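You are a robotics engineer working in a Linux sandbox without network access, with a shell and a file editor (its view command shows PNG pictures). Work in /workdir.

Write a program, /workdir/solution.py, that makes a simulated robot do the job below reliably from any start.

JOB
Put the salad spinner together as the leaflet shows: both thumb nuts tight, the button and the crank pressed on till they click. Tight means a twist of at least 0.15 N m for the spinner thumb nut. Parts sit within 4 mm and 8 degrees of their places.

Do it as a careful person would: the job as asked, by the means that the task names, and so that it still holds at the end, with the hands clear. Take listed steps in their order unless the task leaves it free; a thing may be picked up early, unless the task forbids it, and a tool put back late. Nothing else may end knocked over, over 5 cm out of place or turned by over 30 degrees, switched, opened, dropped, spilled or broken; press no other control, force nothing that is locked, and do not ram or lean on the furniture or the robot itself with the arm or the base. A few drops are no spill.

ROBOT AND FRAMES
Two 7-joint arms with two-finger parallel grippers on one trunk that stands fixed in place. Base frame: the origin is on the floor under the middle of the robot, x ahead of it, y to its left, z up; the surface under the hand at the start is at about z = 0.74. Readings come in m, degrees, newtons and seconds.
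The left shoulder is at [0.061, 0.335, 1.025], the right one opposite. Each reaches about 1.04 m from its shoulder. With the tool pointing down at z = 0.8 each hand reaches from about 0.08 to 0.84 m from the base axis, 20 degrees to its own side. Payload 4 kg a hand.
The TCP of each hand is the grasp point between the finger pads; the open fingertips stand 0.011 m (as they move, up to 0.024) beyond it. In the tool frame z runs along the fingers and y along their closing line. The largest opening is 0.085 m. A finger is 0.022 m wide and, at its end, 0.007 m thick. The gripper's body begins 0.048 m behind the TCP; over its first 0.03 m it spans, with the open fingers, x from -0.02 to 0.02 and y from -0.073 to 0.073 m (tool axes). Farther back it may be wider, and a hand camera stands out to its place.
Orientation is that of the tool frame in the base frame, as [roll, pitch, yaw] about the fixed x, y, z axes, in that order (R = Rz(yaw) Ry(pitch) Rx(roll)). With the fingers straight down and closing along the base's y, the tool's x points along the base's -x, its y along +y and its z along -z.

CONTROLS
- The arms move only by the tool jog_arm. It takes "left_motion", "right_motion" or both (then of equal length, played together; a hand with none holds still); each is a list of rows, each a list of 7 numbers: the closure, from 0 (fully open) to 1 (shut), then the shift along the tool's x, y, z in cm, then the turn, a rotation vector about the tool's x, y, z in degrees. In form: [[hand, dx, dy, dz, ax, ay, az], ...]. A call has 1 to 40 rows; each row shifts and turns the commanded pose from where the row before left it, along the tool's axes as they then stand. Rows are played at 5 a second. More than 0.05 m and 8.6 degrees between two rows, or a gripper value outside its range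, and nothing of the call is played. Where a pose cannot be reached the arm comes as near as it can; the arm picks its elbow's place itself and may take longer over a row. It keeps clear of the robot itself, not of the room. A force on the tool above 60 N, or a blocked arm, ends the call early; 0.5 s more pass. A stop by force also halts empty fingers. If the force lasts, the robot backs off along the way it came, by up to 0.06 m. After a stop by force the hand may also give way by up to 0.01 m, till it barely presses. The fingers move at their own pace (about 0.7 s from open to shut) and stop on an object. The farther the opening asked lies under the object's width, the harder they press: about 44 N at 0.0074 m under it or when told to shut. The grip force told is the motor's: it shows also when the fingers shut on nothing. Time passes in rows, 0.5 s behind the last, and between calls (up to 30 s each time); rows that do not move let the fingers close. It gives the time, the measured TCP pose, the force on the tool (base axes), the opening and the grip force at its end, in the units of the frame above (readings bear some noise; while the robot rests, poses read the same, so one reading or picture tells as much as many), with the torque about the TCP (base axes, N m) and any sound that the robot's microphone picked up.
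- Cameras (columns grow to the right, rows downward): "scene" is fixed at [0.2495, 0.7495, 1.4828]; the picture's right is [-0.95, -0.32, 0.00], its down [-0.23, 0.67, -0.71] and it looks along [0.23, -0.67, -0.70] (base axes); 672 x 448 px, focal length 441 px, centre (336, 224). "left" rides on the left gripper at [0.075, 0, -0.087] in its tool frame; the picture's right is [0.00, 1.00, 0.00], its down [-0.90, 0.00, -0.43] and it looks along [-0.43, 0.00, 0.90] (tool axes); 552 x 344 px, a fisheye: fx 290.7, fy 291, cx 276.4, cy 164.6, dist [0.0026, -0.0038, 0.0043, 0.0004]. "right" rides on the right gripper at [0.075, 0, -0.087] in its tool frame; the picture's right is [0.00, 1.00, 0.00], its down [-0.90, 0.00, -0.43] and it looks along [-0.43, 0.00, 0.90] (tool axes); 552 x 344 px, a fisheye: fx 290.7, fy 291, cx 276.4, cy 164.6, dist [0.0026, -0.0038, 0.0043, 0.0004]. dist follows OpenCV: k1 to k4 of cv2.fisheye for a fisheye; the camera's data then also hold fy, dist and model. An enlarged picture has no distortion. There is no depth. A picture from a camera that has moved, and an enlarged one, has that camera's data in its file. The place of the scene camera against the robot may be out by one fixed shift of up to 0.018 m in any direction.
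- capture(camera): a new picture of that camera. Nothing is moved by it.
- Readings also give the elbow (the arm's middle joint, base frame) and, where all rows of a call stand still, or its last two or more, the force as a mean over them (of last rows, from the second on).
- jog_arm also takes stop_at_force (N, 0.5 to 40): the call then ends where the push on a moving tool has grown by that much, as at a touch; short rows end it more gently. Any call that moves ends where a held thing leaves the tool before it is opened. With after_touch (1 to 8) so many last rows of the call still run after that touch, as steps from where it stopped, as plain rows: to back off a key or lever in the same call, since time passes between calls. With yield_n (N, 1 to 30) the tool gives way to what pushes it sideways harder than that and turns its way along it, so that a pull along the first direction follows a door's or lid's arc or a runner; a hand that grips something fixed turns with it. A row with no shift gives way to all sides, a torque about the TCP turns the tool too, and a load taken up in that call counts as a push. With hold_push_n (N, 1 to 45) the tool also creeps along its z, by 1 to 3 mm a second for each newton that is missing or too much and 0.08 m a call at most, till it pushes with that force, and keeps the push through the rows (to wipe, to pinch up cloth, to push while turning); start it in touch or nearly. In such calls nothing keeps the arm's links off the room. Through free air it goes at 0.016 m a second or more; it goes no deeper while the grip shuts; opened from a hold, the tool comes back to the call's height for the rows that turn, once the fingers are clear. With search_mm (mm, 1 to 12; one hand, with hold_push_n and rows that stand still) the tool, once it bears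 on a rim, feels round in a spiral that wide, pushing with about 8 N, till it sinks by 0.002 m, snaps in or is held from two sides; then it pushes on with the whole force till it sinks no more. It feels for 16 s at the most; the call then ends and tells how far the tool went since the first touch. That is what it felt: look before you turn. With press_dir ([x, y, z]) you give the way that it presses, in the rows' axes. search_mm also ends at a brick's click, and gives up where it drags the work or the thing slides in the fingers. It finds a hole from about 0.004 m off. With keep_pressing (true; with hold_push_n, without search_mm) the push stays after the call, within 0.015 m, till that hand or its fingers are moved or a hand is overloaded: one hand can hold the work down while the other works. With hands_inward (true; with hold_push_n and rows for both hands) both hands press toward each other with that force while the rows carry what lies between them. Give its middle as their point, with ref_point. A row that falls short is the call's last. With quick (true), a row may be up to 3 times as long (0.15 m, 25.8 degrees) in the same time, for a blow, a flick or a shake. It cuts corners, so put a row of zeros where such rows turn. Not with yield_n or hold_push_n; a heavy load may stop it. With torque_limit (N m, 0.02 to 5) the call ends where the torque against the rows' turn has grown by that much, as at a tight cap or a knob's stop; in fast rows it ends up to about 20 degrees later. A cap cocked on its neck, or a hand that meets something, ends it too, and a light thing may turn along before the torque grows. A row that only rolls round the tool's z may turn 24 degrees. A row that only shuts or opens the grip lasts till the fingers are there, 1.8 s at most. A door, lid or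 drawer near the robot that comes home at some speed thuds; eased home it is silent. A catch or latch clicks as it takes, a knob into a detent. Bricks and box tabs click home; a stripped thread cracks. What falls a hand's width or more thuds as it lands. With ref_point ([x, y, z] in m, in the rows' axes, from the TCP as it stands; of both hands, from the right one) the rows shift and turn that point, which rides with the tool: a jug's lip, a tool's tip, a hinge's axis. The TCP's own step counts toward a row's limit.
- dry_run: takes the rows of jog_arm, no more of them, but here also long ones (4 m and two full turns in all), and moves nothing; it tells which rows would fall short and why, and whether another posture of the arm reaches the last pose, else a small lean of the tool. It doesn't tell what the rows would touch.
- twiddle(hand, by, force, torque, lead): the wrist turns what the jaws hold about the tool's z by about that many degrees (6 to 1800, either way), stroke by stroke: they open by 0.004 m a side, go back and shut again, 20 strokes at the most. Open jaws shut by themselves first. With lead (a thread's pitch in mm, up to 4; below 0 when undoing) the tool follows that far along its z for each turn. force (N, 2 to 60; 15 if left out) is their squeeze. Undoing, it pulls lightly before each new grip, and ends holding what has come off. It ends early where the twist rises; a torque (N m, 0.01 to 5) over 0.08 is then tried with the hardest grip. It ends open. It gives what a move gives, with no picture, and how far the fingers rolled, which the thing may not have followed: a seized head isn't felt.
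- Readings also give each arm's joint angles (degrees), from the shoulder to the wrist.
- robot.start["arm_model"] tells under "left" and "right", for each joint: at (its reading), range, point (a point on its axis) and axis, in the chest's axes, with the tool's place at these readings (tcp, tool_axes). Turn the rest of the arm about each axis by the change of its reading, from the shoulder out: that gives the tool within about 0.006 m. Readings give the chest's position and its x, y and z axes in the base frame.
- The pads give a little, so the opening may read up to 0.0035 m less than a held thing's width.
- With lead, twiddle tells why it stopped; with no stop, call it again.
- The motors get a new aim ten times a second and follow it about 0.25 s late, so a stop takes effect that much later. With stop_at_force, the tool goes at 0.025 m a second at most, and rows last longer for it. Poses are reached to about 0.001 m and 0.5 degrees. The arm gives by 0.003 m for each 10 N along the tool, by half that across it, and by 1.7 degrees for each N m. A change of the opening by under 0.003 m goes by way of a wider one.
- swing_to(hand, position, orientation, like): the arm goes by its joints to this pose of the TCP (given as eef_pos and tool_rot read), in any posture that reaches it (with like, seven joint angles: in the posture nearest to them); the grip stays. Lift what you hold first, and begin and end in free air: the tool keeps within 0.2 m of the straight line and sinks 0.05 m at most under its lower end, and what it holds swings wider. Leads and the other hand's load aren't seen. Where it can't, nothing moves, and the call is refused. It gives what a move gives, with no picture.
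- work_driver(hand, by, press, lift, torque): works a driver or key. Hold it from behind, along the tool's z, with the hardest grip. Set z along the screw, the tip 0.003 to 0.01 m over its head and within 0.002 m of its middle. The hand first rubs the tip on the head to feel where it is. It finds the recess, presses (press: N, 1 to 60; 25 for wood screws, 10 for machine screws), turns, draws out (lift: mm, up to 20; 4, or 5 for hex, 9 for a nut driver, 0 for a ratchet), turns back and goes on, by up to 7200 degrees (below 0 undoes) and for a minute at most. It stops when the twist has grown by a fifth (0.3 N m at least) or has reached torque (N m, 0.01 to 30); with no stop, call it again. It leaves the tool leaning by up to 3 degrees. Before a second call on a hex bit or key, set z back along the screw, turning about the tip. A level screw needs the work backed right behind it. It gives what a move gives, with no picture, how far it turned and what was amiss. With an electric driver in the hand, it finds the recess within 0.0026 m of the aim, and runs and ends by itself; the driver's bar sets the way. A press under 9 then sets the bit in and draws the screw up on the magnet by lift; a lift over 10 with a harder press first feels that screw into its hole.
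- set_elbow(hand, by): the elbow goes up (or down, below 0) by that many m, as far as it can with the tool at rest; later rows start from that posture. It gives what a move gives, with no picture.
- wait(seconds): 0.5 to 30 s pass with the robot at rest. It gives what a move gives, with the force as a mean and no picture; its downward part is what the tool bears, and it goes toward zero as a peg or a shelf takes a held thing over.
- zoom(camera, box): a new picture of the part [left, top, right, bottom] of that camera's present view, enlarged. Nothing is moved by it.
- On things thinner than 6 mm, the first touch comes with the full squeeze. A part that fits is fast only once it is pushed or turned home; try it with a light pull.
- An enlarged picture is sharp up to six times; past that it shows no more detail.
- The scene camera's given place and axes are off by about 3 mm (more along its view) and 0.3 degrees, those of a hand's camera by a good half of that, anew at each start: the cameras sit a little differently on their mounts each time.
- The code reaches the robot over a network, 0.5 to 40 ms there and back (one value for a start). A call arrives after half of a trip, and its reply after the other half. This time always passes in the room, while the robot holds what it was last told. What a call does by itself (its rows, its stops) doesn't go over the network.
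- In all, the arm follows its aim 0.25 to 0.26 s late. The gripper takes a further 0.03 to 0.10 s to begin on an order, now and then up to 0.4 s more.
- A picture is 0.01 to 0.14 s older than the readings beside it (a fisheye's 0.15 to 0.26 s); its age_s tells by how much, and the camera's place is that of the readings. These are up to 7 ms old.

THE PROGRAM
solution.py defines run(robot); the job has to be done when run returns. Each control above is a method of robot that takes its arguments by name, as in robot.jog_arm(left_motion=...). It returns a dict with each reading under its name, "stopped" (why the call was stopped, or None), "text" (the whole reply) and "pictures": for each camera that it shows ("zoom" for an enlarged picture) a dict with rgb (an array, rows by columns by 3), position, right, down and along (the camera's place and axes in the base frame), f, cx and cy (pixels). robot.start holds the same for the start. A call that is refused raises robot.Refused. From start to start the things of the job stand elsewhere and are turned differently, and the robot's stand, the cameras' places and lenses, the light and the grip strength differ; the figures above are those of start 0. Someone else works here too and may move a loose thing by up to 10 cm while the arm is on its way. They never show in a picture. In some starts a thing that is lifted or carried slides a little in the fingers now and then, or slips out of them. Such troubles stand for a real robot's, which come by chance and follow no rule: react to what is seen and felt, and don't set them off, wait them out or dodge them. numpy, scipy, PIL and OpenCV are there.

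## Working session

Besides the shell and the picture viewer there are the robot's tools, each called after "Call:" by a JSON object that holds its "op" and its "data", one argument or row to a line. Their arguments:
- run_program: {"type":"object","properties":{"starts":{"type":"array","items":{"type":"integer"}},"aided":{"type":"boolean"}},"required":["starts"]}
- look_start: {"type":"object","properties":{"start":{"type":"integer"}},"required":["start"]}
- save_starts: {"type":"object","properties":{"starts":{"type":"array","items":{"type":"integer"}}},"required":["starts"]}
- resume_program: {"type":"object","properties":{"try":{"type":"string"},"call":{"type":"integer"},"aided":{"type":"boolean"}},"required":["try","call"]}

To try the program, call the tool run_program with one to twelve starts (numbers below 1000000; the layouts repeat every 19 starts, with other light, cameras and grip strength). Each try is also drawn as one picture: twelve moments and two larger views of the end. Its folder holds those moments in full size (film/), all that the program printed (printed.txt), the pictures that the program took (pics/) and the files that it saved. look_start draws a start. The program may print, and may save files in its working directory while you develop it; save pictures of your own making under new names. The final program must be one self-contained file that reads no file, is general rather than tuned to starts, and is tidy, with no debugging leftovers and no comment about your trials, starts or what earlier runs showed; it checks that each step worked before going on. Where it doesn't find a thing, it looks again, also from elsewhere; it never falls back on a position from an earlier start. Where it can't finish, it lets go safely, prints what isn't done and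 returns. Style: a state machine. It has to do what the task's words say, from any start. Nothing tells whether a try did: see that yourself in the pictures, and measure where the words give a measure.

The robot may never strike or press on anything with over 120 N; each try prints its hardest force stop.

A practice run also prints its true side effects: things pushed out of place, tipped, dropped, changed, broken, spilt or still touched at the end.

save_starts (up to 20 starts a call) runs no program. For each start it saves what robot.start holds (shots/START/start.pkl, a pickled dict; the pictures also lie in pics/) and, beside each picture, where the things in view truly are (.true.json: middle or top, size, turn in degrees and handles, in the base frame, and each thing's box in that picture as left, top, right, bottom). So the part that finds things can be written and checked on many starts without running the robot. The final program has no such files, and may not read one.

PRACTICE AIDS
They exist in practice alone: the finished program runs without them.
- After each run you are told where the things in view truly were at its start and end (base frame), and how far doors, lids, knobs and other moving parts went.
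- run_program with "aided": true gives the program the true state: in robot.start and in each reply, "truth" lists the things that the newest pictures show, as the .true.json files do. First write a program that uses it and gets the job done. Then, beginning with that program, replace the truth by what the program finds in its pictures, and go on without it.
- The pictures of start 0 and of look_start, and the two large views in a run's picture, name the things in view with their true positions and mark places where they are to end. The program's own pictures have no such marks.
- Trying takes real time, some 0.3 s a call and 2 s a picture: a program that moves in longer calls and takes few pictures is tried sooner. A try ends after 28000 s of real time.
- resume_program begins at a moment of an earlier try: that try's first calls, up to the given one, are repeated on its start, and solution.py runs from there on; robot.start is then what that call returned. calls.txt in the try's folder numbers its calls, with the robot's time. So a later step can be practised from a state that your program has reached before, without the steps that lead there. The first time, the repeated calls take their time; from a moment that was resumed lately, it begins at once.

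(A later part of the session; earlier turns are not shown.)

```bash
cd /workdir/dev; cat > sg <<'E'
#!/bin/bash
# sg RUN_START 'from' 'to' : compact, without plain travel
./seg "$@" | grep -v "^ #[0-9]* [0-9]*s . jog_[2-9] \[.*N $\|capture\|gauge_spinner\|gauge_seat\| set_ \| swin \|gap8[45]\.[0-9]/0N $\|== .* prepare\|s5.0 .*/0N $" | sed -E 's/ F \[[^]]*\]//; s/array//g; s/^ #([0-9]+) [0-9]+s/\1/' | cut -c1-150
E
chmod +x sg; ./sg 019_start13 '== 7 brake plunger prepare' '== 7 brake plunger carry'; ./sg 019_start13 '== 12 crank prepare' '== 12 crank carry'
```

```text
== 7 brake plunger find call 415
 measure[examine] q0.83 brake plunger c[368.1 -527. 745.9] foot745.8 tilt89.6 yaw2.8 | err [0.1 -1. 1.3] tt 90 yaw 3.0
 plan_fitting None 0.1s
 plan_turning ('w', 0.013000000000000001, 'gap', 0.027000000000000003, 'tcp', ([-4.2, 23.6, 11.4]), 'lean 84', 'slant 6') 6.3s
== 7 brake plunger take call 423
 [take] q0.00 brake plunger c[368. -527.1 745.9] foot745.8 tilt89.6 yaw2.8 | err [2. 62.9 1.3] tt 90 yaw 2.0
 TROUBLE 7 take the brake plunger is no longer where it was
== 7 brake plunger recover call 427
428 r jog_1 [367.3 -525.1 805.] yaw93.2 [5.6 0.7] gap27.4/0N 
== 7 brake plunger find call 437
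 measure[examine] q0.00 brake plunger c[368.1 -527. 745.9] foot745.8 tilt89.6 yaw2.8 | err [2.1 63. 1.3] tt 90 yaw 2.0
== 7 brake plunger search call 444
 sightings brake plunger [('0.78', ([366.2, -590.5, 746.4]))]
== 7 brake plunger find call 450
 measure[examine] q0.85 brake plunger c[366.1 -589.9 746.9] foot746.9 tilt90.2 yaw2.2 | err [0.1 0.1 2.4] tt 90 yaw 2.0
 plan_fitting None 0.1s
 plan_turning ('w', 0.013000000000000001, 'gap', 0.027000000000000003, 'tcp', ([7.6, 20.8, 12.1]), 'lean 92', 'slant 3') 2.5s
== 7 brake plunger take call 456
 [take] q0.82 brake plunger c[366.2 -590.5 746.8] foot746.6 tilt89.4 yaw2.6 | err [0.2 -0.5 2.1] tt 90 yaw 2.0
463 r jog_1 [367.8 -584.1 769.2] yaw92.5 [-2.9 1.9] gap12.7/30N 
 [fit_held] q0.74 brake plunger c[367. -590.3 746.7] foot746.2 tilt88.3 yaw4.0 | err [0. -0.3 1.7] tt 90 yaw 3.0
== 7 brake plunger put_down call 466
 plan_putting_down brake plunger c[597.1 -420.2 768.4] foot751.9 tilt24.0 yaw-1.6
467 r jog_1 [368.2 -584.9 812.] yaw92.5 [-2.9 1.9] gap12.7/30N 
471 r jog_4 s7 [604.4 -398.8 789.6] yaw70.4 [-64.1 23.1] gap12.7/30N 
472 r jog_26 s4 [605.1 -399.4 771.2] yaw70.0 [-64.2 23.4] gap12.7/30N STOP24 the force on the tool 
473 r jog_1 [605. -399.1 771.] yaw70.0 [-64.2 23.4] gap20.8/0N 
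== 7 brake plunger find call 474
 measure[examine] q0.88 brake plunger c[609. -434.3 753.9] foot753.9 tilt90.1 yaw25.7 | err [0. -0.3 1.4] tt 90 yaw -154.0
 plan_fitting None 0.1s
 plan_turning ('w', 0.008, 'gap', 0.016, 'tcp', ([-11.2, 19.3, 32.6]), 'lean 92', 'slant 2') 4.7s
== 7 brake plunger take call 485
 [take] q0.81 brake plunger c[608.9 -434.2 753.8] foot753.8 tilt90.2 yaw25.9 | err [-0.1 -0.2 1.3] tt 90 yaw -154.0
492 r jog_1 [615.6 -447.5 777.] yaw116.0 [-1.4 -1.1] gap8.0/30N 
 [fit_held] q0.70 brake plunger c[609.2 -433.6 753.7] foot753.3 tilt88.8 yaw24.9 | err [0.2 0.4 0.9] tt 90 yaw -155.0
== 7 brake plunger put_down call 495
 plan_putting_down brake plunger c[626.8 -360.1 768.4] foot751.9 tilt24.0 yaw-37.8
496 r jog_1 [614.7 -447.2 814.8] yaw116.0 [-1.5 -1.3] gap8.0/30N 
499 r jog_4 s7 [630. -345.6 808.6] yaw80.3 [-66.8 11.6] gap8.0/30N 
500 r jog_26 s4 [629.3 -346.1 790.6] yaw80.3 [-66.8 11.6] gap8.0/29N STOP22 the force on the tool 
501 r jog_1 [629.2 -346.3 790.6] yaw80.1 [-67. 11.7] gap16.2/0N 
== 7 brake plunger find call 502
503 r jog_1 [633.8 -314.2 822.5] yaw80.2 [-67. 11.7] gap16.2/0N 
 measure[examine] q0.86 brake plunger c[623.9 -378.4 754.8] foot755.3 tilt91.6 yaw-9.3 | err [-0.1 -0.4 1.4] tt 90 yaw 170.0
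 plan_fitting None 0.1s
 plan_turning ('w', 0.008, 'gap', 0.022, 'tcp', ([-3.9, 21.9, 29.6]), 'lean 92', 'slant 4') 13.6s
== 7 brake plunger take call 512
 [take] q0.81 brake plunger c[623.5 -378.6 754.5] foot754.5 tilt90.0 yaw-9.6 | err [-0.5 -0.6 1.] tt 90 yaw 170.0
520 r jog_1 [620.4 -389.9 776.2] yaw80.5 [-2.6 -3.6] gap8.0/29N 
 [fit_held] q0.65 brake plunger c[623.7 -378.4 754.3] foot753.9 tilt88.8 yaw-10.0 | err [-0.3 -0.4 1.4] tt 91 yaw 168.0
== 7 brake plunger put_down call 523
 plan_putting_down brake plunger c[626.8 -360.1 768.4] foot751.9 tilt24.0 yaw-19.2
524 r jog_1 [621.3 -388.8 813.2] yaw80.5 [-2.8 -3.4] gap8.0/30N 
528 r jog_4 s7 [628.4 -345.7 805.1] yaw80.0 [-66.8 11.8] gap8.0/30N 
529 r jog_26 s4 [628.8 -346. 786.9] yaw80.0 [-66.8 11.6] gap8.0/30N STOP23 the force on the tool 
530 r jog_1 [628.8 -345.9 786.8] yaw80.0 [-66.8 11.8] gap16.2/0N 
== 7 brake plunger find call 531
532 r jog_1 [634. -312.5 822.1] yaw80.1 [-66.8 11.6] gap16.2/0N 
 measure[examine] q0.85 brake plunger c[622.2 -377.3 755.5] foot755.5 tilt90.0 yaw-12.7 | err [0.2 -0.3 3.] tt 90 yaw 167.0
 plan_fitting None 0.1s
 plan_turning ('w', 0.013000000000000001, 'gap', 0.027000000000000003, 'tcp', ([3.9, 22. , 18.5]), 'lean 76', 'slant 14') 6.3s
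== 7 brake plunger take call 541
 [take] q0.91 brake plunger c[621.8 -377.7 754.9] foot754.3 tilt87.9 yaw-12.5 | err [-0.2 -0.7 1.8] tt 90 yaw 167.0
549 r jog_1 [623.3 -378.2 776.4] yaw76.9 [12.5 0.6] gap13.0/30N 
 [fit_held] q0.81 brake plunger c[621.8 -377.5 755.] foot754.5 tilt88.3 yaw-12.2 | err [-0.2 -0.5 2.] tt 90 yaw 167.0
== 7 brake plunger put_down call 552
 plan_putting_down brake plunger c[626.8 -360.1 768.2] foot750.6 tilt12.0 yaw-0.2
553 r jog_1 [623.9 -376.6 811.8] yaw77.0 [12.5 0.7] gap13.0/30N 
556 r jog_4 s7 [630.2 -340.4 792.4] yaw79.9 [-62.8 11.2] gap13.0/30N 
557 r jog_27 s4 [630.9 -339. 772.9] yaw79.9 [-62.8 11.2] gap13.0/30N STOP24 the force on the tool 
558 r jog_1 [632. -339. 772.8] yaw79.9 [-62.8 11.2] gap20.8/0N 
== 7 brake plunger find call 559
560 r jog_1 [637.3 -308. 815.9] yaw79.9 [-62.8 11.2] gap20.8/0N 
 measure[examine] q0.82 brake plunger c[629. -354.8 766.2] foot748.2 tilt0.0 yaw-20.7 | err [-0. 0.2 0.2] tt 0 yaw -115.0
 plan_fitting ('w', 0.008, 'gap', 0.022, 'tcp', ([0. , 0. , 44.4]), 'lean 0', 'slant 0') 0.5s
== 7 brake plunger take call 569
 [take] q0.87 brake plunger c[628.8 -354.6 766.] foot748.0 tilt0.6 yaw-20.6 | err [-0.2 0.4 -0.1] tt 0 yaw -115.0
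576 r jog_1 [628.3 -355.5 791.3] yaw179.7 [0.3 0.4] gap7.9/30N 
 [fit_held] q0.80 brake plunger c[628.3 -355.5 766.] foot748.0 tilt0.8 yaw-20.6 | err [-0.7 -0.5 -0.1] tt 1 yaw -114.0
== 7 brake plunger carry call 579
== 12 crank find call 1034
 measure[examine] q0.80 crank c[574.8 -523.7 749.9] foot749.2 tilt89.0 yaw-8.5 | err [-0.2 -0.7 0.7] tt 90 yaw 171.0
 plan_fitting None 0.2s
 plan_turning ('w', 0.02, 'gap', 0.034, 'tcp', ([43.3, 19.1, 34.]), 'lean 92', 'slant 3') 9.9s
== 12 crank take call 1041
 [take] q0.89 crank c[574.6 -523.7 749.9] foot749.4 tilt89.3 yaw-8.6 | err [-0.4 -0.7 0.9] tt 90 yaw 171.0
1049 r jog_1 [593.3 -537.5 770.4] yaw81.3 [-2.8 -0.4] gap20.3/30N 
 [fit_held] q0.00 crank c[574. -523.4 749.9] foot749.4 tilt89.2 yaw-9.4 | err [0. -0.4 -0.1] tt 90 yaw 136.0
== 12 crank put_down call 1052
 plan_putting_down crank c[477.2 -450.6 759.5] foot758.8 tilt89.0 yaw151.5
1053 r jog_1 [592.2 -536.3 811.9] yaw81.3 [-2.8 -0.4] gap20.3/30N 
1059 r jog_3 s7 [463.7 -430. 798.8] yaw-118.7 [3.2 -0.3] gap20.3/30N 
1060 r jog_27 s4 [463.1 -431.5 778.6] yaw-118.7 [3.2 -0.3] gap20.3/30N STOP21 the force on the tool 
1061 r jog_1 [463.1 -431.5 778.6] yaw-118.7 [3.1 -0.3] gap28.1/0N 
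== 12 crank find call 1062
 measure[examine] q0.86 crank c[475.7 -451.4 757.9] foot757.2 tilt89.1 yaw150.4 | err [-0.3 -0.4 0.7] tt 90 yaw -30.0
 plan_fitting None 0.1s
 plan_turning ('w', 0.02, 'gap', 0.034, 'tcp', ([43.3, 18.3, 45.3]), 'lean 60', 'slant 29') 4.8s
== 12 crank take call 1070
 [take] q0.83 crank c[475.5 -451.6 757.9] foot757.7 tilt90.1 yaw150.7 | err [-0.5 -0.6 1.] tt 90 yaw -30.0
1077 r jog_1 [468.2 -420.9 776.3] yaw-119.1 [-26.2 14.8] gap20.4/29N 
 [fit_held] q0.74 crank c[475.6 -451.7 758.1] foot758.1 tilt90.6 yaw150.9 | err [-0.4 -0.7 1.] tt 90 yaw -30.0
== 12 crank put_down call 1080
 plan_putting_down crank c[626.8 -360.1 766.3] foot752.9 tilt21.5 yaw20.0
1081 r jog_1 [469.2 -420.4 810.7] yaw-119.3 [-26.1 15.2] gap20.4/30N 
1084 r jog_5 [647.1 -333.4 812.8] yaw122.2 [-61.6 -8.2] gap0.0/23N STOP5 the held thing left th
 TROUBLE 12 put_down the right arm was stopped on its way
== 12 crank recover call 1084
 TROUBLE 12 recover the crank slipped out of the fingers
== 12 crank recover call 1084
1085 r jog_1 [647.1 -333.4 812.8] yaw122.2 [-61.6 -8.2] gap8.1/0N 
1087 r jog_1 [642.9 -302.4 857.5] yaw122.2 [-61.6 -8.2] gap8.1/0N 
== 12 crank find call 1095
 measure[examine] q0.00 crank c[626.5 -360.2 799.1] foot785.8 tilt21.6 yaw20.0 | err [39.5 52.8 35.1] tt 90 yaw -116.0
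== 12 crank search call 1102
 sightings crank [('0.87', ([587. , -412.6, 761.3]))]
== 12 crank find call 1108
 measure[examine] q0.84 crank c[586.9 -413.5 757.6] foot757.4 tilt90.8 yaw64.2 | err [-0.1 -0.5 0.6] tt 90 yaw -116.0
 plan_fitting None 0.1s
 plan_turning ('w', 0.02, 'gap', 0.034, 'tcp', ([43.3, 19.1, 34.]), 'lean 92', 'slant 2') 2.2s
== 12 crank take call 1114
 [take] q0.89 crank c[586.5 -413.2 757.5] foot757.5 tilt91.3 yaw64.1 | err [-0.5 -0.2 0.5] tt 90 yaw -116.0
1121 r jog_1 [606. -398.5 777.5] yaw154.0 [1. -1.1] gap20.6/30N 
 [fit_held] q0.75 crank c[586.7 -412.8 757.6] foot757.4 tilt91.0 yaw64.2 | err [-0.3 0.2 0.6] tt 90 yaw -98.0
== 12 crank put_down call 1124
 plan_putting_down crank c[596.9 -390.2 759.2] foot759.1 tilt90.8 yaw164.2
1125 r jog_1 [605.2 -399.4 811.3] yaw153.9 [1.1 -1.] gap20.6/30N 
1129 r jog_3 s7 [580.5 -373. 797.3] yaw-105.5 [1.2 0.9] gap20.0/30N 
1130 r jog_27 s4 [579.3 -372.7 776.4] yaw-106.0 [1.2 0.9] gap20.0/30N STOP24 the force on the tool 
1131 r jog_1 [579.1 -371.7 776.5] yaw-106.0 [1.2 0.9] gap27.5/0N 
== 12 crank find call 1132
 measure[examine] q0.84 crank c[596.8 -389.2 757.4] foot756.8 tilt89.7 yaw163.9 | err [-0.2 -0.2 0.3] tt 90 yaw -16.0
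 plan_fitting None 0.1s
 plan_turning ('w', 0.02, 'gap', 0.034, 'tcp', ([43.3, 17.6, 47.1]), 'lean 44', 'slant 46') 5.2s
== 12 crank take call 1140
1143 r jog_1 s7 [590.7 -336.9 799.5] yaw-105.4 [-43.7 13.6] gap33.8/0N 
 [take] q0.81 crank c[596.9 -389.2 757.9] foot757.7 tilt90.3 yaw164.2 | err [-0.1 -0.2 1.1] tt 90 yaw -16.0
1148 r jog_1 [583.5 -360.3 775.6] yaw-105.4 [-44.5 13.3] gap20.6/30N 
 [fit_held] q0.69 crank c[597.1 -389.4 758.1] foot758.0 tilt90.5 yaw164.2 | err [0.1 -0.4 0.2] tt 90 yaw -29.0
== 12 crank put_down call 1151
 plan_putting_down crank c[596.8 -360.2 766.3] foot752.9 tilt21.5 yaw40.0
1152 r jog_1 [583.6 -360.4 809.] yaw-105.3 [-44.4 13.3] gap20.6/31N 
1157 r jog_3 s7 [606.9 -327.8 799.] yaw138.8 [-45.4 -15.9] gap20.6/30N 
1158 r jog_27 s4 [608.6 -327.7 779.8] yaw138.8 [-45.4 -16.1] gap20.6/30N STOP23 the force on the tool 
1159 r jog_1 [609.8 -327.6 779.8] yaw138.8 [-45.4 -16.] gap28.3/0N 
== 12 crank find call 1160
1161 r jog_1 [600.5 -303.7 830.3] yaw138.8 [-45.4 -16.] gap28.3/0N 
 measure[examine] q0.80 crank c[598.4 -359.5 765.4] foot751.8 tilt21.0 yaw39.9 | err [-0.6 0.5 16.4] tt 22 yaw 130.0
 plan_fitting ('w', 0.019, 'gap', 0.033, 'tcp', ([-6.9, -1.2, 29.6]), 'lean 20', 'slant 4') 18.1s
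== 12 crank take call 1170
 [take] q0.81 crank c[598.3 -359.7 765.5] foot751.9 tilt21.0 yaw40.1 | err [-0.7 0.3 16.5] tt 22 yaw 130.0
1178 r jog_1 [580.6 -377.1 781.7] yaw49.5 [1.7 3.3] gap18.8/30N 
 [fit_held] q0.72 crank c[598.3 -359.9 765.8] foot752.0 tilt20.8 yaw40.3 | err [-0.7 0.1 16.7] tt 22 yaw 130.0
== 12 crank carry call 1181
```

```bash
cd /workdir/dev; grep -n "sightings" ../runs/019_start6/log.txt | sed -E 's/array//g; s/ +/ /g' | grep "bush\|nut" | cut -c1-260; ./sg 019_start6 '== 0 pivot bush find' '== 0 pivot bush carry' | grep -v "sightings\|recover\|jog_1 " | cut -c1-125; grep -c . ../runs/019_start6/log.txt; grep "gauge_spinner. q0.[34]\|sits. q0.[0-4]" ../runs/019_start*/log.txt | cut -c 13-170
```

```text
93: sightings thumb nut [('0.87', ([619.1, 97.7, 749.8])), ('0.65', ([581. , 92.6, 746.5])), ('0.63', ([343.6, 8.4, 746.4]))]
94: sightings thumb nut [('0.65', ([581. , 92.6, 746.5])), ('0.63', ([343.6, 8.4, 746.4]))]
96: sightings pivot bush [('0.65', ([343.5, 8.7, 747.1]))]
124: sightings pivot bush [('0.67', ([342.3, 9.3, 748.7])), ('0.43', ([ 158.9, -457.7, 737.5]))]
235: sightings pivot bush [('0.41', ([ 429.6, -449.9, 753.6]))]
299: sightings pivot bush [('0.82', ([580.5, 89.4, 749.2])), ('0.66', ([619.4, 99.7, 753.8]))]
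1362: sightings thumb nut [('0.92', ([336.8, 9. , 741.6])), ('0.46', ([492.4, 7.6, 842.4]))]
== 0 pivot bush find call 84
 measure[examine] q0.43 pivot bush c[343.8 10.2 760.1] foot755.1 tilt51.0 yaw-1.8 | err [-236.2 -78.8 10.8] tt 90 yaw -1.0
 measure[examine] q0.75 thumb nut c[341.2 9. 748.5] foot741.5 tilt0.0 yaw-0.9 | err [0.2 -1. 1.5] tt 0 yaw -137.0
== 0 pivot bush search call 90
== 0 pivot bush find call 96
 measure[examine] q0.45 pivot bush c[344.3 8.3 758.] foot752.5 tilt46.6 yaw-16.4 | err [-235.7 -80.7 8.7] tt 90 yaw -1.0
 measure[examine] q0.75 thumb nut c[341. 8.9 748.2] foot741.2 tilt0.0 yaw-0.9 | err [-0. -1.1 1.2] tt 0 yaw -137.0
== 0 pivot bush search call 102
== 0 pivot bush find call 110
115 r jog_5 [128.8 -358.1 1038.4] yaw179.7 [0. -0.] gap85.1/0N right hand out of reach, approached as far as the arm can: row
 TROUBLE 0 find the right arm was stopped on its way
== 0 pivot bush find call 122
127 r jog_5 [132. -359.6 1039.3] yaw179.9 [0.1 -0.2] gap85.1/0N right hand out of reach, approached as far as the arm can: ro
 TROUBLE 0 find the right arm was stopped on its way
== 0 pivot bush find call 135
 #141 swing_to REFUSED it found no way there; nothing moved
 measure[examine] q0.00 pivot bush c[158.9 -457.7 737.5] foot733.1 tilt56.3 yaw-17.5 | err [-421.1 -546.7 -11.6] tt 90 yaw -1
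 measure[examine] q0.00 thumb nut c[158.4 -458.4 737.] foot733.1 tilt56.3 yaw-17.5 | err [-182.6 -468.4 -15.5] tt 0 yaw -137.
== 0 pivot bush search call 143
== 0 pivot bush find call 192
 measure[examine] q0.00 pivot bush c[429.6 -449.9 753.6] foot746.6 tilt28.7 yaw-3.6 | err [-150.4 -538.9 4.8] tt 90 yaw -1.0
 measure[examine] q0.00 thumb nut c[429.1 -450.1 752.7] foot746.6 tilt28.7 yaw-3.6 | err [88.1 -460.1 3.4] tt 0 yaw -137.0
 measure[examine] q0.86 blue idler gear c[418.1 -451.3 754.3] foot747.1 tilt34.4 yaw-2.7 | err [0.1 0.7 3.4] tt 33 yaw 30.0
== 0 pivot bush search call 201
== 0 pivot bush find call 248
 measure[examine] q0.71 pivot bush c[579.6 88.9 746.] foot745.8 tilt88.5 yaw-2.7 | err [-0.4 -0.1 -0.2] tt 90 yaw -1.0
 measure[examine] q0.52 thumb nut c[580.5 92. 746.3] foot746.7 tilt93.2 yaw-170.5 | err [-38.5 -7. -1.3] tt 45 yaw -16.0
 measure[examine] q0.63 thumb nut c[618.5 98.4 752.5] foot747.6 tilt45.4 yaw-2.9 | err [-0.5 -0.6 5.9] tt 45 yaw -16.0
 measure[examine] q0.40 pivot bush c[616.6 97.7 763.8] foot759.1 tilt53.8 yaw23.2 | err [36.6 8.7 14.6] tt 90 yaw -1.0
 measure[examine] q0.52 thumb nut c[580.4 92. 746.6] foot747.0 tilt92.9 yaw-95.9 | err [-38.6 -7. -1.] tt 45 yaw -16.0
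 measure[examine] q0.70 pivot bush c[579.6 88.9 746.2] foot746.1 tilt89.1 yaw-1.6 | err [-0.4 -0.1 0.1] tt 90 yaw -1.0
 plan_fitting None 0.1s
 plan_turning None 13.9s
 TROUBLE 0 find the pivot bush cannot be reached where it is
== 0 pivot bush find call 264
 measure[examine] q0.70 pivot bush c[579.6 88.8 746.3] foot746.2 tilt89.0 yaw-1.5 | err [-0.4 -0.2 0.2] tt 90 yaw -1.0
 measure[examine] q0.52 thumb nut c[580.5 91.8 746.7] foot747.0 tilt93.0 yaw-98.8 | err [-38.5 -7.2 -0.9] tt 45 yaw -16.0
 measure[examine] q0.53 thumb nut c[580.4 91.9 746.6] foot747.0 tilt92.9 yaw-95.5 | err [-38.6 -7.1 -1.] tt 45 yaw -16.0
 measure[examine] q0.70 pivot bush c[579.6 88.9 746.4] foot746.3 tilt89.1 yaw-1.4 | err [-0.4 -0.1 0.3] tt 90 yaw -1.0
 plan_fitting None 0.1s
 plan_turning None 9.6s
 TROUBLE 0 find the pivot bush cannot be reached where it is
== 0 pivot bush find call 278
 measure[examine] q0.70 pivot bush c[579.4 88.9 746.3] foot746.2 tilt89.1 yaw-1.3 | err [-0.6 -0.1 0.2] tt 90 yaw -1.0
 measure[examine] q0.56 thumb nut c[580.3 91.5 748.1] foot748.4 tilt92.5 yaw-94.4 | err [-38.7 -7.5 0.5] tt 45 yaw -16.0
 measure[examine] q0.56 thumb nut c[580.3 91.5 747.9] foot748.2 tilt92.7 yaw-96.9 | err [-38.7 -7.5 0.2] tt 45 yaw -16.0
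 measure[examine] q0.70 pivot bush c[579.6 88.9 746.3] foot746.1 tilt88.9 yaw-1.1 | err [-0.4 -0.1 0.1] tt 90 yaw -1.0
 plan_fitting None 0.1s
 plan_turning ('w', 0.016, 'gap', 0.024, 'tcp', ([3.5, 19.8, 13.8]), 'lean 92', 'slant 3') 10.3s
== 0 pivot bush take call 286
290 l jog_14 s7 [579.1 85.8 800.2] yaw-91.7 [-3. -0.4] gap24.5/0N 
 [take] q0.76 pivot bush c[579. 88.1 746.8] foot746.8 tilt90.0 yaw-0.8 | err [-1. -0.9 0.8] tt 90 yaw -1.0
 [fit_held] q0.79 pivot bush c[578.8 88.1 747.5] foot747.6 tilt91.1 yaw0.7 | err [-0.2 -0.9 1.3] tt 90 yaw -1.0
== 0 pivot bush put_down call 298
 plan_putting_down pivot bush c[485.2 149.4 755.8] foot755.7 tilt89.1 yaw-61.3
302 l jog_4 s7 [481. 146.9 794.8] yaw-151.5 [-1.7 2.] gap15.8/21N 
303 l jog_27 s4 [480.5 146.5 775.7] yaw-151.5 [-1.6 1.9] gap15.8/21N STOP23 the force on the tool 
== 0 pivot bush find call 305
 measure[examine] q0.68 pivot bush c[487.6 146.7 754.7] foot755.4 tilt95.0 yaw-70.3 | err [0.6 -1.3 -1.8] tt 90 yaw -63.0
 measure[examine] q0.53 thumb nut c[486.3 145.1 753.7] foot754.1 tilt93.0 yaw31.0 | err [-132.7 46.1 6.1] tt 45 yaw -16.0
 plan_fitting None 0.0s
 plan_turning ('w', 0.016, 'gap', 0.03, 'tcp', ([19.2, 11.1, 17.2]), 'lean 76', 'slant 19') 4.1s
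== 0 pivot bush take call 313
318 l jog_7 s7 [467.1 138.1 807.9] yaw29.2 [7.3 -17.6] gap29.8/0N 
 [take] q0.77 pivot bush c[487.4 147.3 754.9] foot755.0 tilt91.0 yaw-64.1 | err [0.4 -0.7 -1.2] tt 90 yaw -63.0
 [fit_held] q0.85 pivot bush c[487.6 147.1 755.6] foot755.5 tilt89.3 yaw-61.6 | err [-0.4 -0.9 -0.5] tt 90 yaw -63.0
== 0 pivot bush put_down call 326
 plan_putting_down pivot bush c[575.3 359.4 757.2] foot749.3 tilt12.0 yaw-120.6
334 l jog_4 s7 [575.9 339.1 787.3] yaw-89.9 [63.8 -0.] gap16.3/20N 
335 l jog_26 s4 [575.9 338.8 769.9] yaw-89.4 [63.8 0.5] gap16.3/21N STOP21 the force on the tool 
== 0 pivot bush find call 337
 measure[examine] q0.79 pivot bush c[575.5 354.6 755.3] foot747.3 tilt0.0 yaw6.9 | err [-0.5 -1.4 -0.7] tt 0 yaw 178.0
 measure[examine] q0.47 thumb nut c[577.3 355.4 752.3] foot753.3 tilt98.3 yaw-10.3 | err [-41.7 256.4 4.1] tt 45 yaw -16.0
 plan_fitting ('w', 0.016, 'gap', 0.03, 'tcp', ([0. , 0. , 31.4]), 'lean 0', 'slant 0') 0.4s
== 0 pivot bush take call 347
 [take] q0.81 pivot bush c[574.8 355. 755.7] foot747.7 tilt0.6 yaw7.1 | err [-1.2 -1. -0.4] tt 0 yaw 178.0
 [fit_held] q0.80 pivot bush c[574.8 355.2 756.1] foot748.1 tilt0.4 yaw7.2 | err [-1.2 -0.8 0.] tt 0 yaw 177.0
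== 0 pivot bush carry call 357
1832
start5/log.txt:    best_fit[gauge_spinner] q0.47 bowl c[501.  -15.2 789.8] foot739.8 tilt0.0 yaw-93.3 | err [-2.  -0.2 -0.2] true tilt 0 yaw -79.0
start5/log.txt:    best_fit[sits] q0.29 basket c[501.2 -15.2 786.4] foot747.4 tilt0.4 yaw-93.0 | err [ -6.8   2.8 -12.2] true tilt 1 yaw -77.0
start5/log.txt:    best_fit[gauge_spinner] q0.38 bowl c[499.4 -18.3 789.9] foot739.9 tilt0.0 yaw-91.9 | err [-3.6 -3.3 -0.1] true tilt 0 yaw -79.0
start5/log.txt:    best_fit[gauge_spinner] q0.37 bowl c[499.5 -18.3 789.7] foot739.7 tilt0.0 yaw-90.2 | err [-3.5 -3.3 -0.3] true tilt 0 yaw -79.0
start5/log.txt:    best_fit[sits] q0.49 thumb nut c[505.4  41.  874.7] foot867.7 tilt0.9 yaw-92.8 | err [-1.6 -0.   0.6] true tilt 0 yaw -55.0
```

```bash
cd /workdir/dev; ./seg 019_start5 '== 1 basket carry' '== 2 drive disc find' | grep -v "^ #[0-9]* [0-9]*s . jog_[2-9] \[.*N $\|gap8[45]\.[0-9]/0N $" | sed -E 's/array//g; s/^ #([0-9]+) [0-9]+s/\1/' | cut -c1-140;  ./sg 019_start5 '== 3 lid take' '== 3 lid check' | cut -c1-140
```

```text
== 1 basket carry call 137
141 l jog_16 s7 [507.3 -20.8 807.1] yaw140.3 [-0.2 -0.4] F [0.3 -0.1 -0.7] gap27.5/41N 
== 1 basket fit call 141
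 [fit_held] q0.46 basket c[507.6 -21. 816.2] foot777.2 tilt0.1 yaw-49.6 | err [-1.4 1. 0.1] tt 0 yaw -96.0
 [gauge_held] q0.61 basket c[509.4 -22.4 815.4] foot776.6 tilt6.0 yaw-48.7 | err [0.4 -0.4 -8.4] tt 0 yaw -96.0
144 l jog_1 s7 [506.2 -18. 810.5] yaw138.9 [-3.5 -5.3] F [-0.7 1.2 -0.9] gap27.5/40N 
 [fit_held] q0.37 basket c[507.3 -19.4 817.2] foot778.2 tilt0.8 yaw-49.7 | err [0.3 -1.4 7.2] tt 6 yaw -97.0
 [gauge_held] q0.58 basket c[508.8 -21.2 816.6] foot777.8 tilt5.6 yaw-49.7 | err [1.8 -3.2 0.4] tt 6 yaw -97.0
147 l jog_1 [505.7 -16.6 809.8] yaw139.1 [-7.2 -9.5] F [-0.4 0.2 -0.2] gap27.5/41N 
148 l jog_3 s5.0 [504.7 -16.5 800.5] yaw139.1 [-7.1 -9.4] F [0.7 0.2 -0.8] gap27.5/41N 
149 l jog_3 s5.0 [505.9 -16.5 795.1] yaw138.9 [-6.9 -9.8] F [-1.4 -0.8 -0.9] gap27.5/41N 
150 l jog_22 s5.0 [504.5 -16.5 792.2] yaw138.9 [-6.9 -9.8] F [0.1 -0.4 -0.4] gap27.5/41N STOP8 the force on the tool 
 [fit_held] q0.43 basket c[506.6 -19. 817.5] foot778.5 tilt0.6 yaw-50.0 | err [1.6 -3. 16.7] tt 11 yaw -98.0
 [gauge_held] q0.59 basket c[507.1 -20.1 808.3] foot769.3 tilt1.5 yaw-51.2 | err [2.1 -4.1 6.4] tt 11 yaw -98.0
154 l jog_3 s7 [503.6 -16.2 819.4] yaw160.0 [-3.3 -10.2] F [0.1 0.4 -0.2] gap27.5/41N 
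 [fit_held] q0.34 basket c[507.5 -18.5 817.4] foot778.4 tilt0.9 yaw-30.3 | err [4.5 -2.5 4.2] tt 10 yaw -77.0
 [gauge_held] q0.55 basket c[507.4 -18. 811.2] foot772.2 tilt0.6 yaw-28.9 | err [4.4 -2. -1.6] tt 10 yaw -77.0
157 l jog_1 [503.1 -16.5 819.3] yaw160.4 [-2.8 -10.6] F [0. 0.3 -0.5] gap27.5/41N 
158 l jog_1 s5.0 [502. -17.3 816.7] yaw159.9 [-2.9 -10.5] F [-0.8 -0.3 -0.6] gap27.5/40N 
159 l jog_4 s5.0 [503.4 -17.8 809.3] yaw159.9 [-2.9 -10.5] F [-1.1 0. 0.3] gap27.5/41N 
160 l jog_21 s5.0 [503.3 -17.1 791.8] yaw159.9 [-2.9 -10.5] F [-1.3 0.5 1.6] gap27.5/40N 
161 l jog_13 s5.0 [503.1 -17. 791.8] yaw159.9 [-2.9 -10.4] F [0.9 0.3 0.1] gap27.5/41N STOP6 the force on the tool 
162 l jog_1 [502.9 -16.9 791.4] yaw160.3 [-3.1 -10.7] F [0. 0.2 -0.3] gap35.9/0N 
== 1 basket check call 163
 [gauge_spinner] q0.47 bowl c[501. -15.2 789.8] foot739.8 tilt0.0 yaw-93.3 | err [-2. -0.2 -0.2] tt 0 yaw -79.0
 [sits] q0.29 basket c[501.2 -15.2 786.4] foot747.4 tilt0.4 yaw-93.0 | err [-6.8 2.8 -12.2] tt 1 yaw -77.0
 [gauge_spinner] q0.38 bowl c[499.4 -18.3 789.9] foot739.9 tilt0.0 yaw-91.9 | err [-3.6 -3.3 -0.1] tt 0 yaw -79.0
== 1 basket prepare call 172
 [gauge_spinner] q0.37 bowl c[499.5 -18.3 789.7] foot739.7 tilt0.0 yaw-90.2 | err [-3.5 -3.3 -0.3] tt 0 yaw -79.0
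 #181 capture l 
 #184 capture l 
 sightings bowl [('0.73', ([499.2, -14.5, 786.8])), ('0.21', ([565.6, -2.7, 790.5]))]
 [gauge_spinner] q0.67 bowl c[501.6 -15.9 789.9] foot739.9 tilt0.0 yaw-90.1 | err [-1.4 -0.9 -0.1] tt 0 yaw -79.0
== 1 basket find call 190
 measure[examine] q0.65 basket c[506.8 -18.6 798.8] foot759.8 tilt0.0 yaw-31.0 | err [-1.2 -0.6 0.8] tt 1 yaw -77.0
 plan_fitting ('w', 0.028, 'gap', 0.042, 'tcp', ([0., 0., 30.]), 'lean 0', 'slant 0') 0.6s
== 1 basket take call 196
199 l jog_9 s7 [506.6 -19.6 825.7] yaw149.0 [-0.1 -0.] F [-0.4 0.1 -0.1] gap42.3/0N 
 [take] q0.71 basket c[506.1 -18.6 799.2] foot760.2 tilt0.4 yaw-31.4 | err [-1.9 -0.6 0.6] tt 1 yaw -77.0
202 l jog_4 s5.0 [506.5 -18. 810.6] yaw148.5 [-0.1 -0.] F [-0.3 -0.1 -0.4] gap42.3/0N 
203 l jog_11 s5.0 [505.5 -18.3 791.2] yaw148.5 [-0.4 -0.3] F [-0.2 -0.9 0.3] gap42.3/0N 
204 l jog_1 [505.5 -18.2 791.3] yaw148.5 [-0.4 -0.3] F [-0.8 0.1 -0.4] gap28.0/40N 
 [fit_held] q0.61 basket c[505.8 -19.3 799.3] foot760.3 tilt0.7 yaw-31.6 | err [-1.2 -0.3 1.4] tt 1 yaw -77.0
== 1 basket carry call 207
210 l jog_16 s7 [500.7 -14.8 807.9] yaw140.0 [-0.2 -0.2] F [-0.2 -0.4 -0.6] gap28.0/41N 
== 1 basket fit call 210
 [fit_held] q0.49 basket c[500.9 -15.7 816.1] foot777.2 tilt0.5 yaw-39.9 | err [-1.1 0.3 0.5] tt 1 yaw -86.0
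 [gauge_held] q0.60 basket c[500.7 -16.2 816.8] foot777.8 tilt0.5 yaw-39.9 | err [-1.3 -0.2 1.1] tt 1 yaw -86.0
213 l jog_1 s7 [502.4 -15. 808.1] yaw139.5 [0.3 -0.6] F [-0.1 0. -1.2] gap28.0/41N 
 [fit_held] q0.62 basket c[502.2 -16.3 816.2] foot777.2 tilt0.1 yaw-40.6 | err [-1.8 -0.3 1.1] tt 1 yaw -86.0
216 l jog_1 [501.5 -14.1 807.8] yaw139.5 [0.2 -0.6] F [0.6 -0.6 -1.3] gap28.0/40N 
217 l jog_3 s5.0 [500.5 -14.8 799.4] yaw140.0 [0.2 -0.6] F [0.2 0. -1.] gap28.0/40N 
218 l jog_3 s5.0 [501. -15.7 794.4] yaw139.5 [0.1 -0.6] F [0.5 0.8 -0.7] gap28.0/41N 
219 l jog_22 s5.0 [502.3 -15.3 778.4] yaw139.5 [0.1 -0.8] F [-0.1 0.1 1.3] gap28.0/41N STOP20 the force on the tool 
220 l jog_1 [502.4 -15.3 778.4] yaw139.5 [0.1 -0.8] F [-0.5 -0.1 -0.5] gap36.5/0N 
== 1 basket check call 221
 [gauge_spinner] q0.64 bowl c[501.6 -15.9 789.9] foot739.9 tilt0.0 yaw-91.3 | err [-1.4 -0.9 -0.1] tt 0 yaw -79.0
 [sits] q0.62 basket c[502.4 -16.6 785.5] foot746.5 tilt0.5 yaw-92.5 | err [-0.6 -0.6 -0.1] tt 0 yaw -86.0
 [gauge_seat] q0.62 basket c[502.4 -16.6 785.6] foot746.6 tilt0.5 yaw-91.3 | err [-0.6 -0.6 -0.1] tt 0 yaw -86.0
== 2 drive disc prepare call 230
== 2 drive disc find call 230
== 3 lid take call 280
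 [take] q0.74 lid c[473.9 -259.8 771.5] foot748.5 tilt0.2 yaw-79.1 | err [0.9 0.2 0.3] tt 0 yaw -79.0
287 r jog_1 [496.7 -268.4 787.1] yaw-169.2 [-0. 0.1] gap9.3/41N 
 [fit_held] q0.78 lid c[474.3 -259.5 771.5] foot748.5 tilt0.2 yaw-78.7 | err [0.3 -0.5 0.3] tt 0 yaw -79.0
== 3 lid carry call 290
291 r jog_1 [496.4 -268.4 822.3] yaw-169.2 [0. -0.1] gap9.3/41N 
293 r jog_4 [507.8 -162.5 914.4] yaw-174.7 [0.2 0.3] gap0.0/33N STOP2 the held thing left th
 TROUBLE 3 carry the right arm was stopped on its way
== 3 lid recover call 293
 TROUBLE 3 recover the lid slipped out of the fingers
== 3 lid recover call 293
294 r jog_1 [508.8 -166.1 914.7] yaw-175.0 [0.1 0.2] gap8.0/0N 
296 r jog_1 [509.4 -166.3 962.2] yaw-175.0 [0.1 0.2] gap8.0/0N 
== 3 lid find call 303
 measure[examine] q0.76 lid c[521. -197.2 770.9] foot747.9 tilt0.0 yaw-85.1 | err [-0. -0.2 -0.1] tt 0 yaw -85.0
 plan_fitting ('w', 0.009000000000000001, 'gap', 0.023, 'tcp', ([13. , 21. , 38.4]), 'lean 0', 'slant 0') 0.5s
== 3 lid take call 309
 [take] q0.75 lid c[521.5 -197. 771.4] foot748.4 tilt0.2 yaw-85.4 | err [0.5 -0. 0.1] tt 0 yaw -85.0
315 r jog_1 [543. -209.6 786.4] yaw-175.6 [0.1 0.1] gap9.2/40N 
 [fit_held] q0.78 lid c[521.5 -197.9 771.7] foot748.7 tilt0.2 yaw-85.3 | err [0.5 0.1 0.4] tt 0 yaw -86.0
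== 3 lid carry call 318
321 r jog_1 s7 [524.8 -30.2 910.3] yaw177.6 [0.2 -0.] gap9.2/40N 
== 3 lid fit call 321
 [fit_held] q0.87 lid c[504.9 -16.3 895.] foot872.0 tilt0.0 yaw-92.1 | err [0.9 0.7 1.] tt 0 yaw -92.0
324 r jog_1 [524.9 -30.3 910.2] yaw177.6 [0.1 -0.] gap9.2/42N 
325 r jog_3 s5.0 [523.5 -30.1 902.] yaw177.6 [0.1 -0.] gap9.2/41N 
326 r jog_4 s5.0 [523.7 -30. 896.4] yaw177.6 [0.1 -0.] gap9.2/41N 
327 r jog_30 s5.0 [524.3 -30.4 871.3] yaw177.6 [0.1 0.1] gap9.2/40N STOP29 the force on the tool 
328 r jog_1 [524.2 -30.4 871.3] yaw177.6 [0.1 0.1] gap17.2/0N 
== 3 lid check call 329
```

```bash
cd /workdir/dev; ./sg 019_start18 '== 5 blue idler gear find' '== 5 blue idler gear carry' | grep -v "recover\|/0N $" | cut -c1-140; ./sg 019_start18 '== 7 brake plunger take' '== 7 brake plunger check' | cut -c1-140
```

```text
== 5 blue idler gear find call 283
 measure[examine] q0.86 blue idler gear c[352.4 -187.5 754.2] foot745.6 tilt0.0 yaw6.9 | err [-0.6 -0.5 -2.4] tt 0 yaw -18.0
 plan_fitting ('w', 0.015, 'gap', 0.028999999999999998, 'tcp', ([-3. , -1.1, 34.3]), 'lean 10', 'slant 10') 0.9s
== 5 blue idler gear take call 289
 [take] q0.89 blue idler gear c[351.6 -188.3 754.] foot745.3 tilt1.0 yaw6.8 | err [-1.4 -1.3 -2.9] tt 0 yaw -18.0
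296 r jog_1 [347.8 -191. 778.6] yaw-153.3 [-4. 8.1] gap22.7/42N 
 TROUBLE 5 take the fingers did not close well on the blue idler gear
== 5 blue idler gear find call 306
 measure[examine] q0.81 blue idler gear c[354.2 -189.3 754.2] foot745.6 tilt0.0 yaw-2.0 | err [-0.8 -0.3 -2.4] tt 0 yaw -18.0
 plan_fitting ('w', 0.015, 'gap', 0.028999999999999998, 'tcp', ([-3.2, 0. , 34.3]), 'lean 10', 'slant 10') 0.9s
== 5 blue idler gear take call 312
 [take] q0.90 blue idler gear c[353.5 -189.3 753.9] foot745.3 tilt1.4 yaw-1.9 | err [-1.5 -0.3 -3.] tt 0 yaw -18.0
319 r jog_1 [349.7 -188.7 778.6] yaw177.9 [0.2 8.4] gap22.8/42N 
 TROUBLE 5 take the fingers did not close well on the blue idler gear
== 5 blue idler gear find call 329
 measure[examine] q0.87 blue idler gear c[354.2 -189.7 754.8] foot746.1 tilt0.0 yaw-5.9 | err [-0.8 -0.7 -1.9] tt 0 yaw -18.0
 plan_fitting ('w', 0.015, 'gap', 0.028999999999999998, 'tcp', ([-1.1, -3. , 34.3]), 'lean 10', 'slant 10') 1.1s
== 5 blue idler gear take call 335
 [take] q0.93 blue idler gear c[354.5 -191. 754.4] foot745.8 tilt1.1 yaw-5.9 | err [-0.5 -2. -2.5] tt 0 yaw -18.0
343 r jog_1 [353.6 -194. 781.2] yaw-115.8 [-7.9 4.1] gap15.2/42N 
 [fit_held] q0.90 blue idler gear c[355.4 -191.9 753.8] foot745.2 tilt1.0 yaw-5.5 | err [-0.6 -1.9 -3.] tt 0 yaw -18.0
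== 5 blue idler gear carry call 346
== 7 brake plunger take call 416
 [take] q0.89 brake plunger c[224.7 -385.3 756.] foot738.0 tilt0.4 yaw1.2 | err [-2.3 -0.3 -2.] tt 0 yaw 58.0
423 r jog_1 [232.9 -388.1 784.] yaw171.5 [3. 19.3] gap8.2/42N 
 [fit_held] q0.71 brake plunger c[224.2 -387.6 756.] foot738.0 tilt0.5 yaw1.0 | err [-2.8 -0.6 -2.] tt 1 yaw 61.0
== 7 brake plunger carry call 426
431 r jog_7 s7 [442.4 45.7 910.4] yaw-91.0 [-19.9 0.1] gap8.2/41N 
== 7 brake plunger fit call 431
 [fit_held] q0.78 brake plunger c[442.9 36.1 882.8] foot864.8 tilt1.4 yaw98.9 | err [0.9 -2.9 -2.4] tt 1 yaw 159.0
 [take_aim] q0.44 bare lid c[443. 16.5 858.6] foot830.6 tilt0.0 yaw-90.5 | err [1. 0.5 7.6] tt 0 yaw -93.0
435 r jog_1 [442.6 49. 909.5] yaw-91.0 [-18.5 0.3] gap8.2/42N 
436 r jog_3 s5.0 [441.8 50.7 902.1] yaw-91.0 [-18.4 0.2] gap8.2/42N 
437 r jog_3 s5.0 [442.4 49.1 896.3] yaw-91.0 [-18.4 0.2] gap8.2/42N 
438 r jog_15 s5.0 [442.4 49. 895.1] yaw-91.0 [-18.5 0.2] gap8.2/42N STOP5 the force on the tool 
 [fit_held] q0.77 brake plunger c[443.8 38.8 883.4] foot865.4 tilt0.1 yaw98.9 | err [0.8 -3.2 -1.6] tt 2 yaw 159.0
 [take_aim] q0.48 bare lid c[443.4 16.7 858.7] foot830.7 tilt0.0 yaw-90.1 | err [1.4 0.7 7.7] tt 0 yaw -93.0
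443 r jog_1 [442.5 49.1 911.6] yaw-91.0 [-18.5 0.2] gap8.2/42N 
444 r jog_3 s5.0 [443. 49.6 902.8] yaw-91.0 [-18.4 0.2] gap8.2/42N 
445 r jog_3 s5.0 [442.9 49. 896.1] yaw-91.0 [-18.5 0.2] gap8.2/42N 
446 r jog_15 s5.0 [443.6 49.2 895.2] yaw-91.0 [-18.4 0.2] gap8.2/42N STOP6 the force on the tool 
447 r jog_1 [443.2 50.3 899.4] yaw-91.0 [-18.4 0.2] gap8.2/42N 
448 r jog_1 [443.1 50.1 899.1] yaw-91.0 [-18.4 0.2] gap8.2/42N 
449 r jog_2 s5.0 [444.4 50.2 896.6] yaw-91.0 [-18.4 0.2] gap8.2/42N 
450 r jog_15 s5.0 [444. 49.5 895.2] yaw-91.0 [-18.4 0.2] gap8.2/41N STOP6 the force on the tool 
451 r jog_1 [444.3 49.6 898.2] yaw-91.1 [-18.7 0.2] gap8.2/42N 
452 r jog_1 [444.1 49.7 897.9] yaw-91.0 [-18.9 0.1] gap8.2/42N 
453 r jog_1 s5.0 [444.2 50.6 896.9] yaw-91.0 [-18.5 0.7] gap8.2/42N 
454 r jog_16 s5.0 [443.7 51.7 895.3] yaw-90.9 [-18.4 0.5] gap8.2/42N STOP6 the force on the tool 
455 r jog_1 [443.6 50.4 898.1] yaw-91.0 [-18.4 0.5] gap8.2/41N 
456 r jog_1 [441.8 50.6 898.8] yaw-91.1 [-18.4 0.] gap8.2/41N 
457 r jog_1 s5.0 [441.6 50.6 895.8] yaw-91.1 [-18.4 0.] gap8.2/42N 
458 r jog_15 s5.0 [442.5 51.2 894.9] yaw-91.1 [-18.4 0.] gap8.2/42N STOP6 the force on the tool 
459 r jog_1 [442.4 51.2 898.5] yaw-91.1 [-18.4 0.] gap8.2/42N 
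460 r jog_1 [441.3 49.7 898.5] yaw-91.0 [-18.4 0.5] gap8.2/42N 
461 r jog_1 s5.0 [441.5 48.6 896.5] yaw-91.0 [-18.4 0.6] gap8.2/42N 
462 r jog_15 s5.0 [442.8 50.1 894.8] yaw-91.0 [-18.9 0.5] gap8.2/42N STOP7 the force on the tool 
463 r jog_1 [442.9 50. 897.] yaw-91.0 [-18.9 0.4] gap8.2/42N 
464 r jog_1 [441.6 48.1 896.5] yaw-91.1 [-18.4 0.] gap8.2/42N 
465 r jog_16 s5.0 [441.7 47.4 894.9] yaw-91.2 [-18.4 0.1] gap8.2/42N STOP7 the force on the tool 
466 r jog_1 [440.8 47.4 897.6] yaw-91.1 [-18.4 0.] gap8.2/42N 
467 r jog_1 [442.3 48.6 898.5] yaw-91.0 [-18.4 0.6] gap8.2/42N 
468 r jog_1 s5.0 [444.3 49. 896.4] yaw-91.0 [-18.4 0.6] gap8.2/42N 
469 r jog_15 s5.0 [444.5 49.5 895.1] yaw-91.0 [-18.4 0.5] gap8.2/42N STOP6 the force on the tool 
 [fit_held] q0.80 brake plunger c[444.2 38.8 883.1] foot865.1 tilt0.2 yaw99.2 | err [0.2 -3.2 -1.9] tt 2 yaw 160.0
 [take_aim] q0.48 bare lid c[443.6 16.6 858.8] foot830.8 tilt0.0 yaw-89.9 | err [1.6 0.6 7.8] tt 0 yaw -93.0
474 r jog_1 [445.9 49.1 911.9] yaw-91.1 [-18.4 0.1] gap8.2/42N 
475 r jog_3 s5.0 [446.7 49.8 903.5] yaw-91.2 [-18.4 -0.4] gap8.2/42N 
476 r jog_4 s5.0 [446.4 49.8 897.] yaw-91.0 [-18.2 -0.1] gap8.2/42N 
477 r jog_16 s5.0 [445.8 49.5 895.] yaw-91.1 [-18.2 -0.2] gap8.2/42N STOP7 the force on the tool 
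478 r jog_1 [444.5 49.1 898.4] yaw-91.1 [-18.1 -0.2] gap8.2/42N 
479 r jog_1 [444.5 51.1 898.2] yaw-91.1 [-18.2 0.2] gap8.2/42N 
480 r jog_1 s5.0 [445.7 51.1 897.2] yaw-91.1 [-18.2 0.2] gap8.2/42N 
481 r jog_16 s5.0 [445.5 52.1 895.2] yaw-91.1 [-18.2 0.2] gap8.2/41N STOP7 the force on the tool 
482 r jog_1 [445.8 51.1 898.3] yaw-91.1 [-18.2 0.2] gap8.2/42N 
483 r jog_1 [443.1 51.2 898.6] yaw-91.2 [-18.1 -0.2] gap8.2/42N 
484 r jog_1 s5.0 [443.2 51.2 896.5] yaw-91.1 [-18.1 -0.2] gap8.2/42N 
485 r jog_15 s5.0 [443.4 51.8 895.1] yaw-91.2 [-18.6 -0.3] gap8.2/42N STOP6 the force on the tool 
486 r jog_1 [443.2 52.8 898.1] yaw-91.2 [-18.6 -0.3] gap8.2/42N 
487 r jog_1 [441.5 51.7 898.9] yaw-91.1 [-18.1 0.2] gap8.2/42N 
488 r jog_1 s5.0 [442.8 52.2 897.7] yaw-91.1 [-18.2 0.2] gap8.2/42N 
489 r jog_16 s5.0 [443. 52.3 895.] yaw-91.1 [-18.2 0.2] gap8.2/42N STOP7 the force on the tool 
490 r jog_1 [443.9 51.3 897.4] yaw-91.1 [-18.2 0.2] gap8.2/41N 
491 r jog_1 [441.6 50. 896.9] yaw-91.1 [-18.1 -0.2] gap8.2/41N 
492 r jog_16 s5.0 [440.5 50.9 895.2] yaw-91.1 [-18.1 -0.2] gap8.2/42N STOP8 the force on the tool 
493 r jog_1 [441.1 50.8 898.9] yaw-91.2 [-18.1 -0.2] gap8.2/42N 
494 r jog_1 [440.3 49.8 898.1] yaw-91.2 [-18.6 -0.3] gap8.2/42N 
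495 r jog_1 s5.0 [440.4 49. 896.8] yaw-91.1 [-18.7 0.2] gap8.2/42N 
496 r jog_15 s5.0 [439.8 50. 895.] yaw-91.1 [-18.5 0.2] gap8.2/42N STOP7 the force on the tool 
497 r jog_1 [439.7 49.8 897.4] yaw-91.1 [-18.5 0.2] gap8.2/42N 
498 r jog_1 [441.3 47.8 898.5] yaw-91.2 [-17.9 -0.3] gap8.2/42N 
499 r jog_1 s5.0 [441. 47.9 897.] yaw-91.1 [-18.5 0.2] gap8.2/41N 
500 r jog_16 s5.0 [441.7 47.6 894.9] yaw-91.1 [-18.5 0.2] gap8.2/42N STOP6 the force on the tool 
501 r jog_1 [441.5 47.7 897.] yaw-91.1 [-18.5 0.2] gap8.2/41N 
502 r jog_1 [441.8 46.6 897.4] yaw-91.2 [-17.8 -0.3] gap8.2/43N 
503 r jog_16 s5.0 [442. 46. 893.3] yaw-91.2 [-17.9 -0.4] gap8.2/42N STOP10 the force on the tool 
504 r jog_1 [440.7 47.9 896.9] yaw-91.1 [-17.8 -0.3] gap8.2/42N 
505 r jog_1 [442.9 47.8 896.4] yaw-91.1 [-18.5 0.2] gap8.2/42N 
506 r jog_15 s5.0 [444.5 46.9 894.2] yaw-91.1 [-18.5 0.2] gap8.2/42N STOP8 the force on the tool 
507 r jog_1 [445.1 46. 896.4] yaw-91.1 [-18.4 0.1] gap8.2/42N 
508 r jog_1 [445.6 47.8 896.9] yaw-91.1 [-18.4 0.1] gap8.2/42N 
509 r jog_15 s5.0 [444.1 47.1 893.9] yaw-91.1 [-18.5 0.2] gap8.2/42N STOP7 the force on the tool 
510 r jog_1 [444.8 49. 898.1] yaw-91.1 [-18.4 0.1] gap8.2/42N 
 TROUBLE 7 fit the brake plunger does not go into its place
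== 7 brake plunger recover call 510
== 7 brake plunger put_down call 510
 plan_putting_down brake plunger c[497.9 -141.3 765.3] foot747.3 tilt0.0 yaw40.0
514 r jog_14 s7 [506.3 -136.8 812.8] yaw-150.4 [-9.3 15.4] gap8.2/42N 
515 r jog_27 s4 [506.7 -137.2 792.4] yaw-150.4 [-9.3 15.4] gap8.2/42N STOP25 the force on the tool 
516 r jog_1 [505.7 -137.2 792.5] yaw-150.4 [-9.3 15.4] gap15.5/0N 
== 7 brake plunger find call 526
 measure[examine] q0.75 brake plunger c[502.1 -140.7 765.1] foot747.1 tilt0.0 yaw3.9 | err [0.1 -0.7 -0.9] tt 0 yaw 101.0
 plan_fitting ('w', 0.008, 'gap', 0.022, 'tcp', ([0. , 0. , 44.4]), 'lean 0', 'slant 0') 1.7s
== 7 brake plunger take call 532
534 r jog_15 s7 [502.4 -141.5 823.8] yaw-156.3 [-0.1 -0.] gap22.2/0N 
 [take] q0.83 brake plunger c[502.1 -140.8 764.8] foot746.8 tilt0.7 yaw3.8 | err [0.1 -0.8 -1.3] tt 0 yaw 101.0
539 r jog_1 [501. -141.6 790.] yaw-156.3 [-0.2 0.4] gap7.9/42N 
 [fit_held] q0.69 brake plunger c[502.2 -141.7 764.8] foot746.8 tilt1.5 yaw3.9 | err [-0.8 -0.7 -1.3] tt 0 yaw 100.0
== 7 brake plunger carry call 542
546 r jog_6 s7 [443.4 38.5 907.7] yaw-91.0 [0.5 -0.1] gap7.9/42N 
== 7 brake plunger fit call 546
 [fit_held] q0.75 brake plunger c[443.9 39.8 883.] foot865.0 tilt0.4 yaw69.0 | err [0.9 -1.2 -1.1] tt 1 yaw 165.0
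 [take_aim] q0.91 bare lid c[442.8 15.3 858.5] foot830.5 tilt0.0 yaw-92.0 | err [0.8 -1.7 7.5] tt 0 yaw -92.0
550 r jog_1 [442.5 38.6 908.] yaw-91.0 [0.8 -0.1] gap7.9/42N 
551 r jog_3 s5.0 [443.1 38.4 899.8] yaw-91.1 [1. -0.1] gap7.9/42N 
552 r jog_4 s5.0 [443.4 37.5 893.7] yaw-91.1 [0.9 -0.1] gap7.9/42N 
553 r jog_16 s5.0 [442.5 38.3 885.2] yaw-91.1 [0.9 -0.1] gap7.9/42N STOP15 the force on the tool 
554 r jog_1 [442.5 38.2 885.1] yaw-91.1 [0.9 -0.1] gap15.8/0N 
== 7 brake plunger check call 555
```

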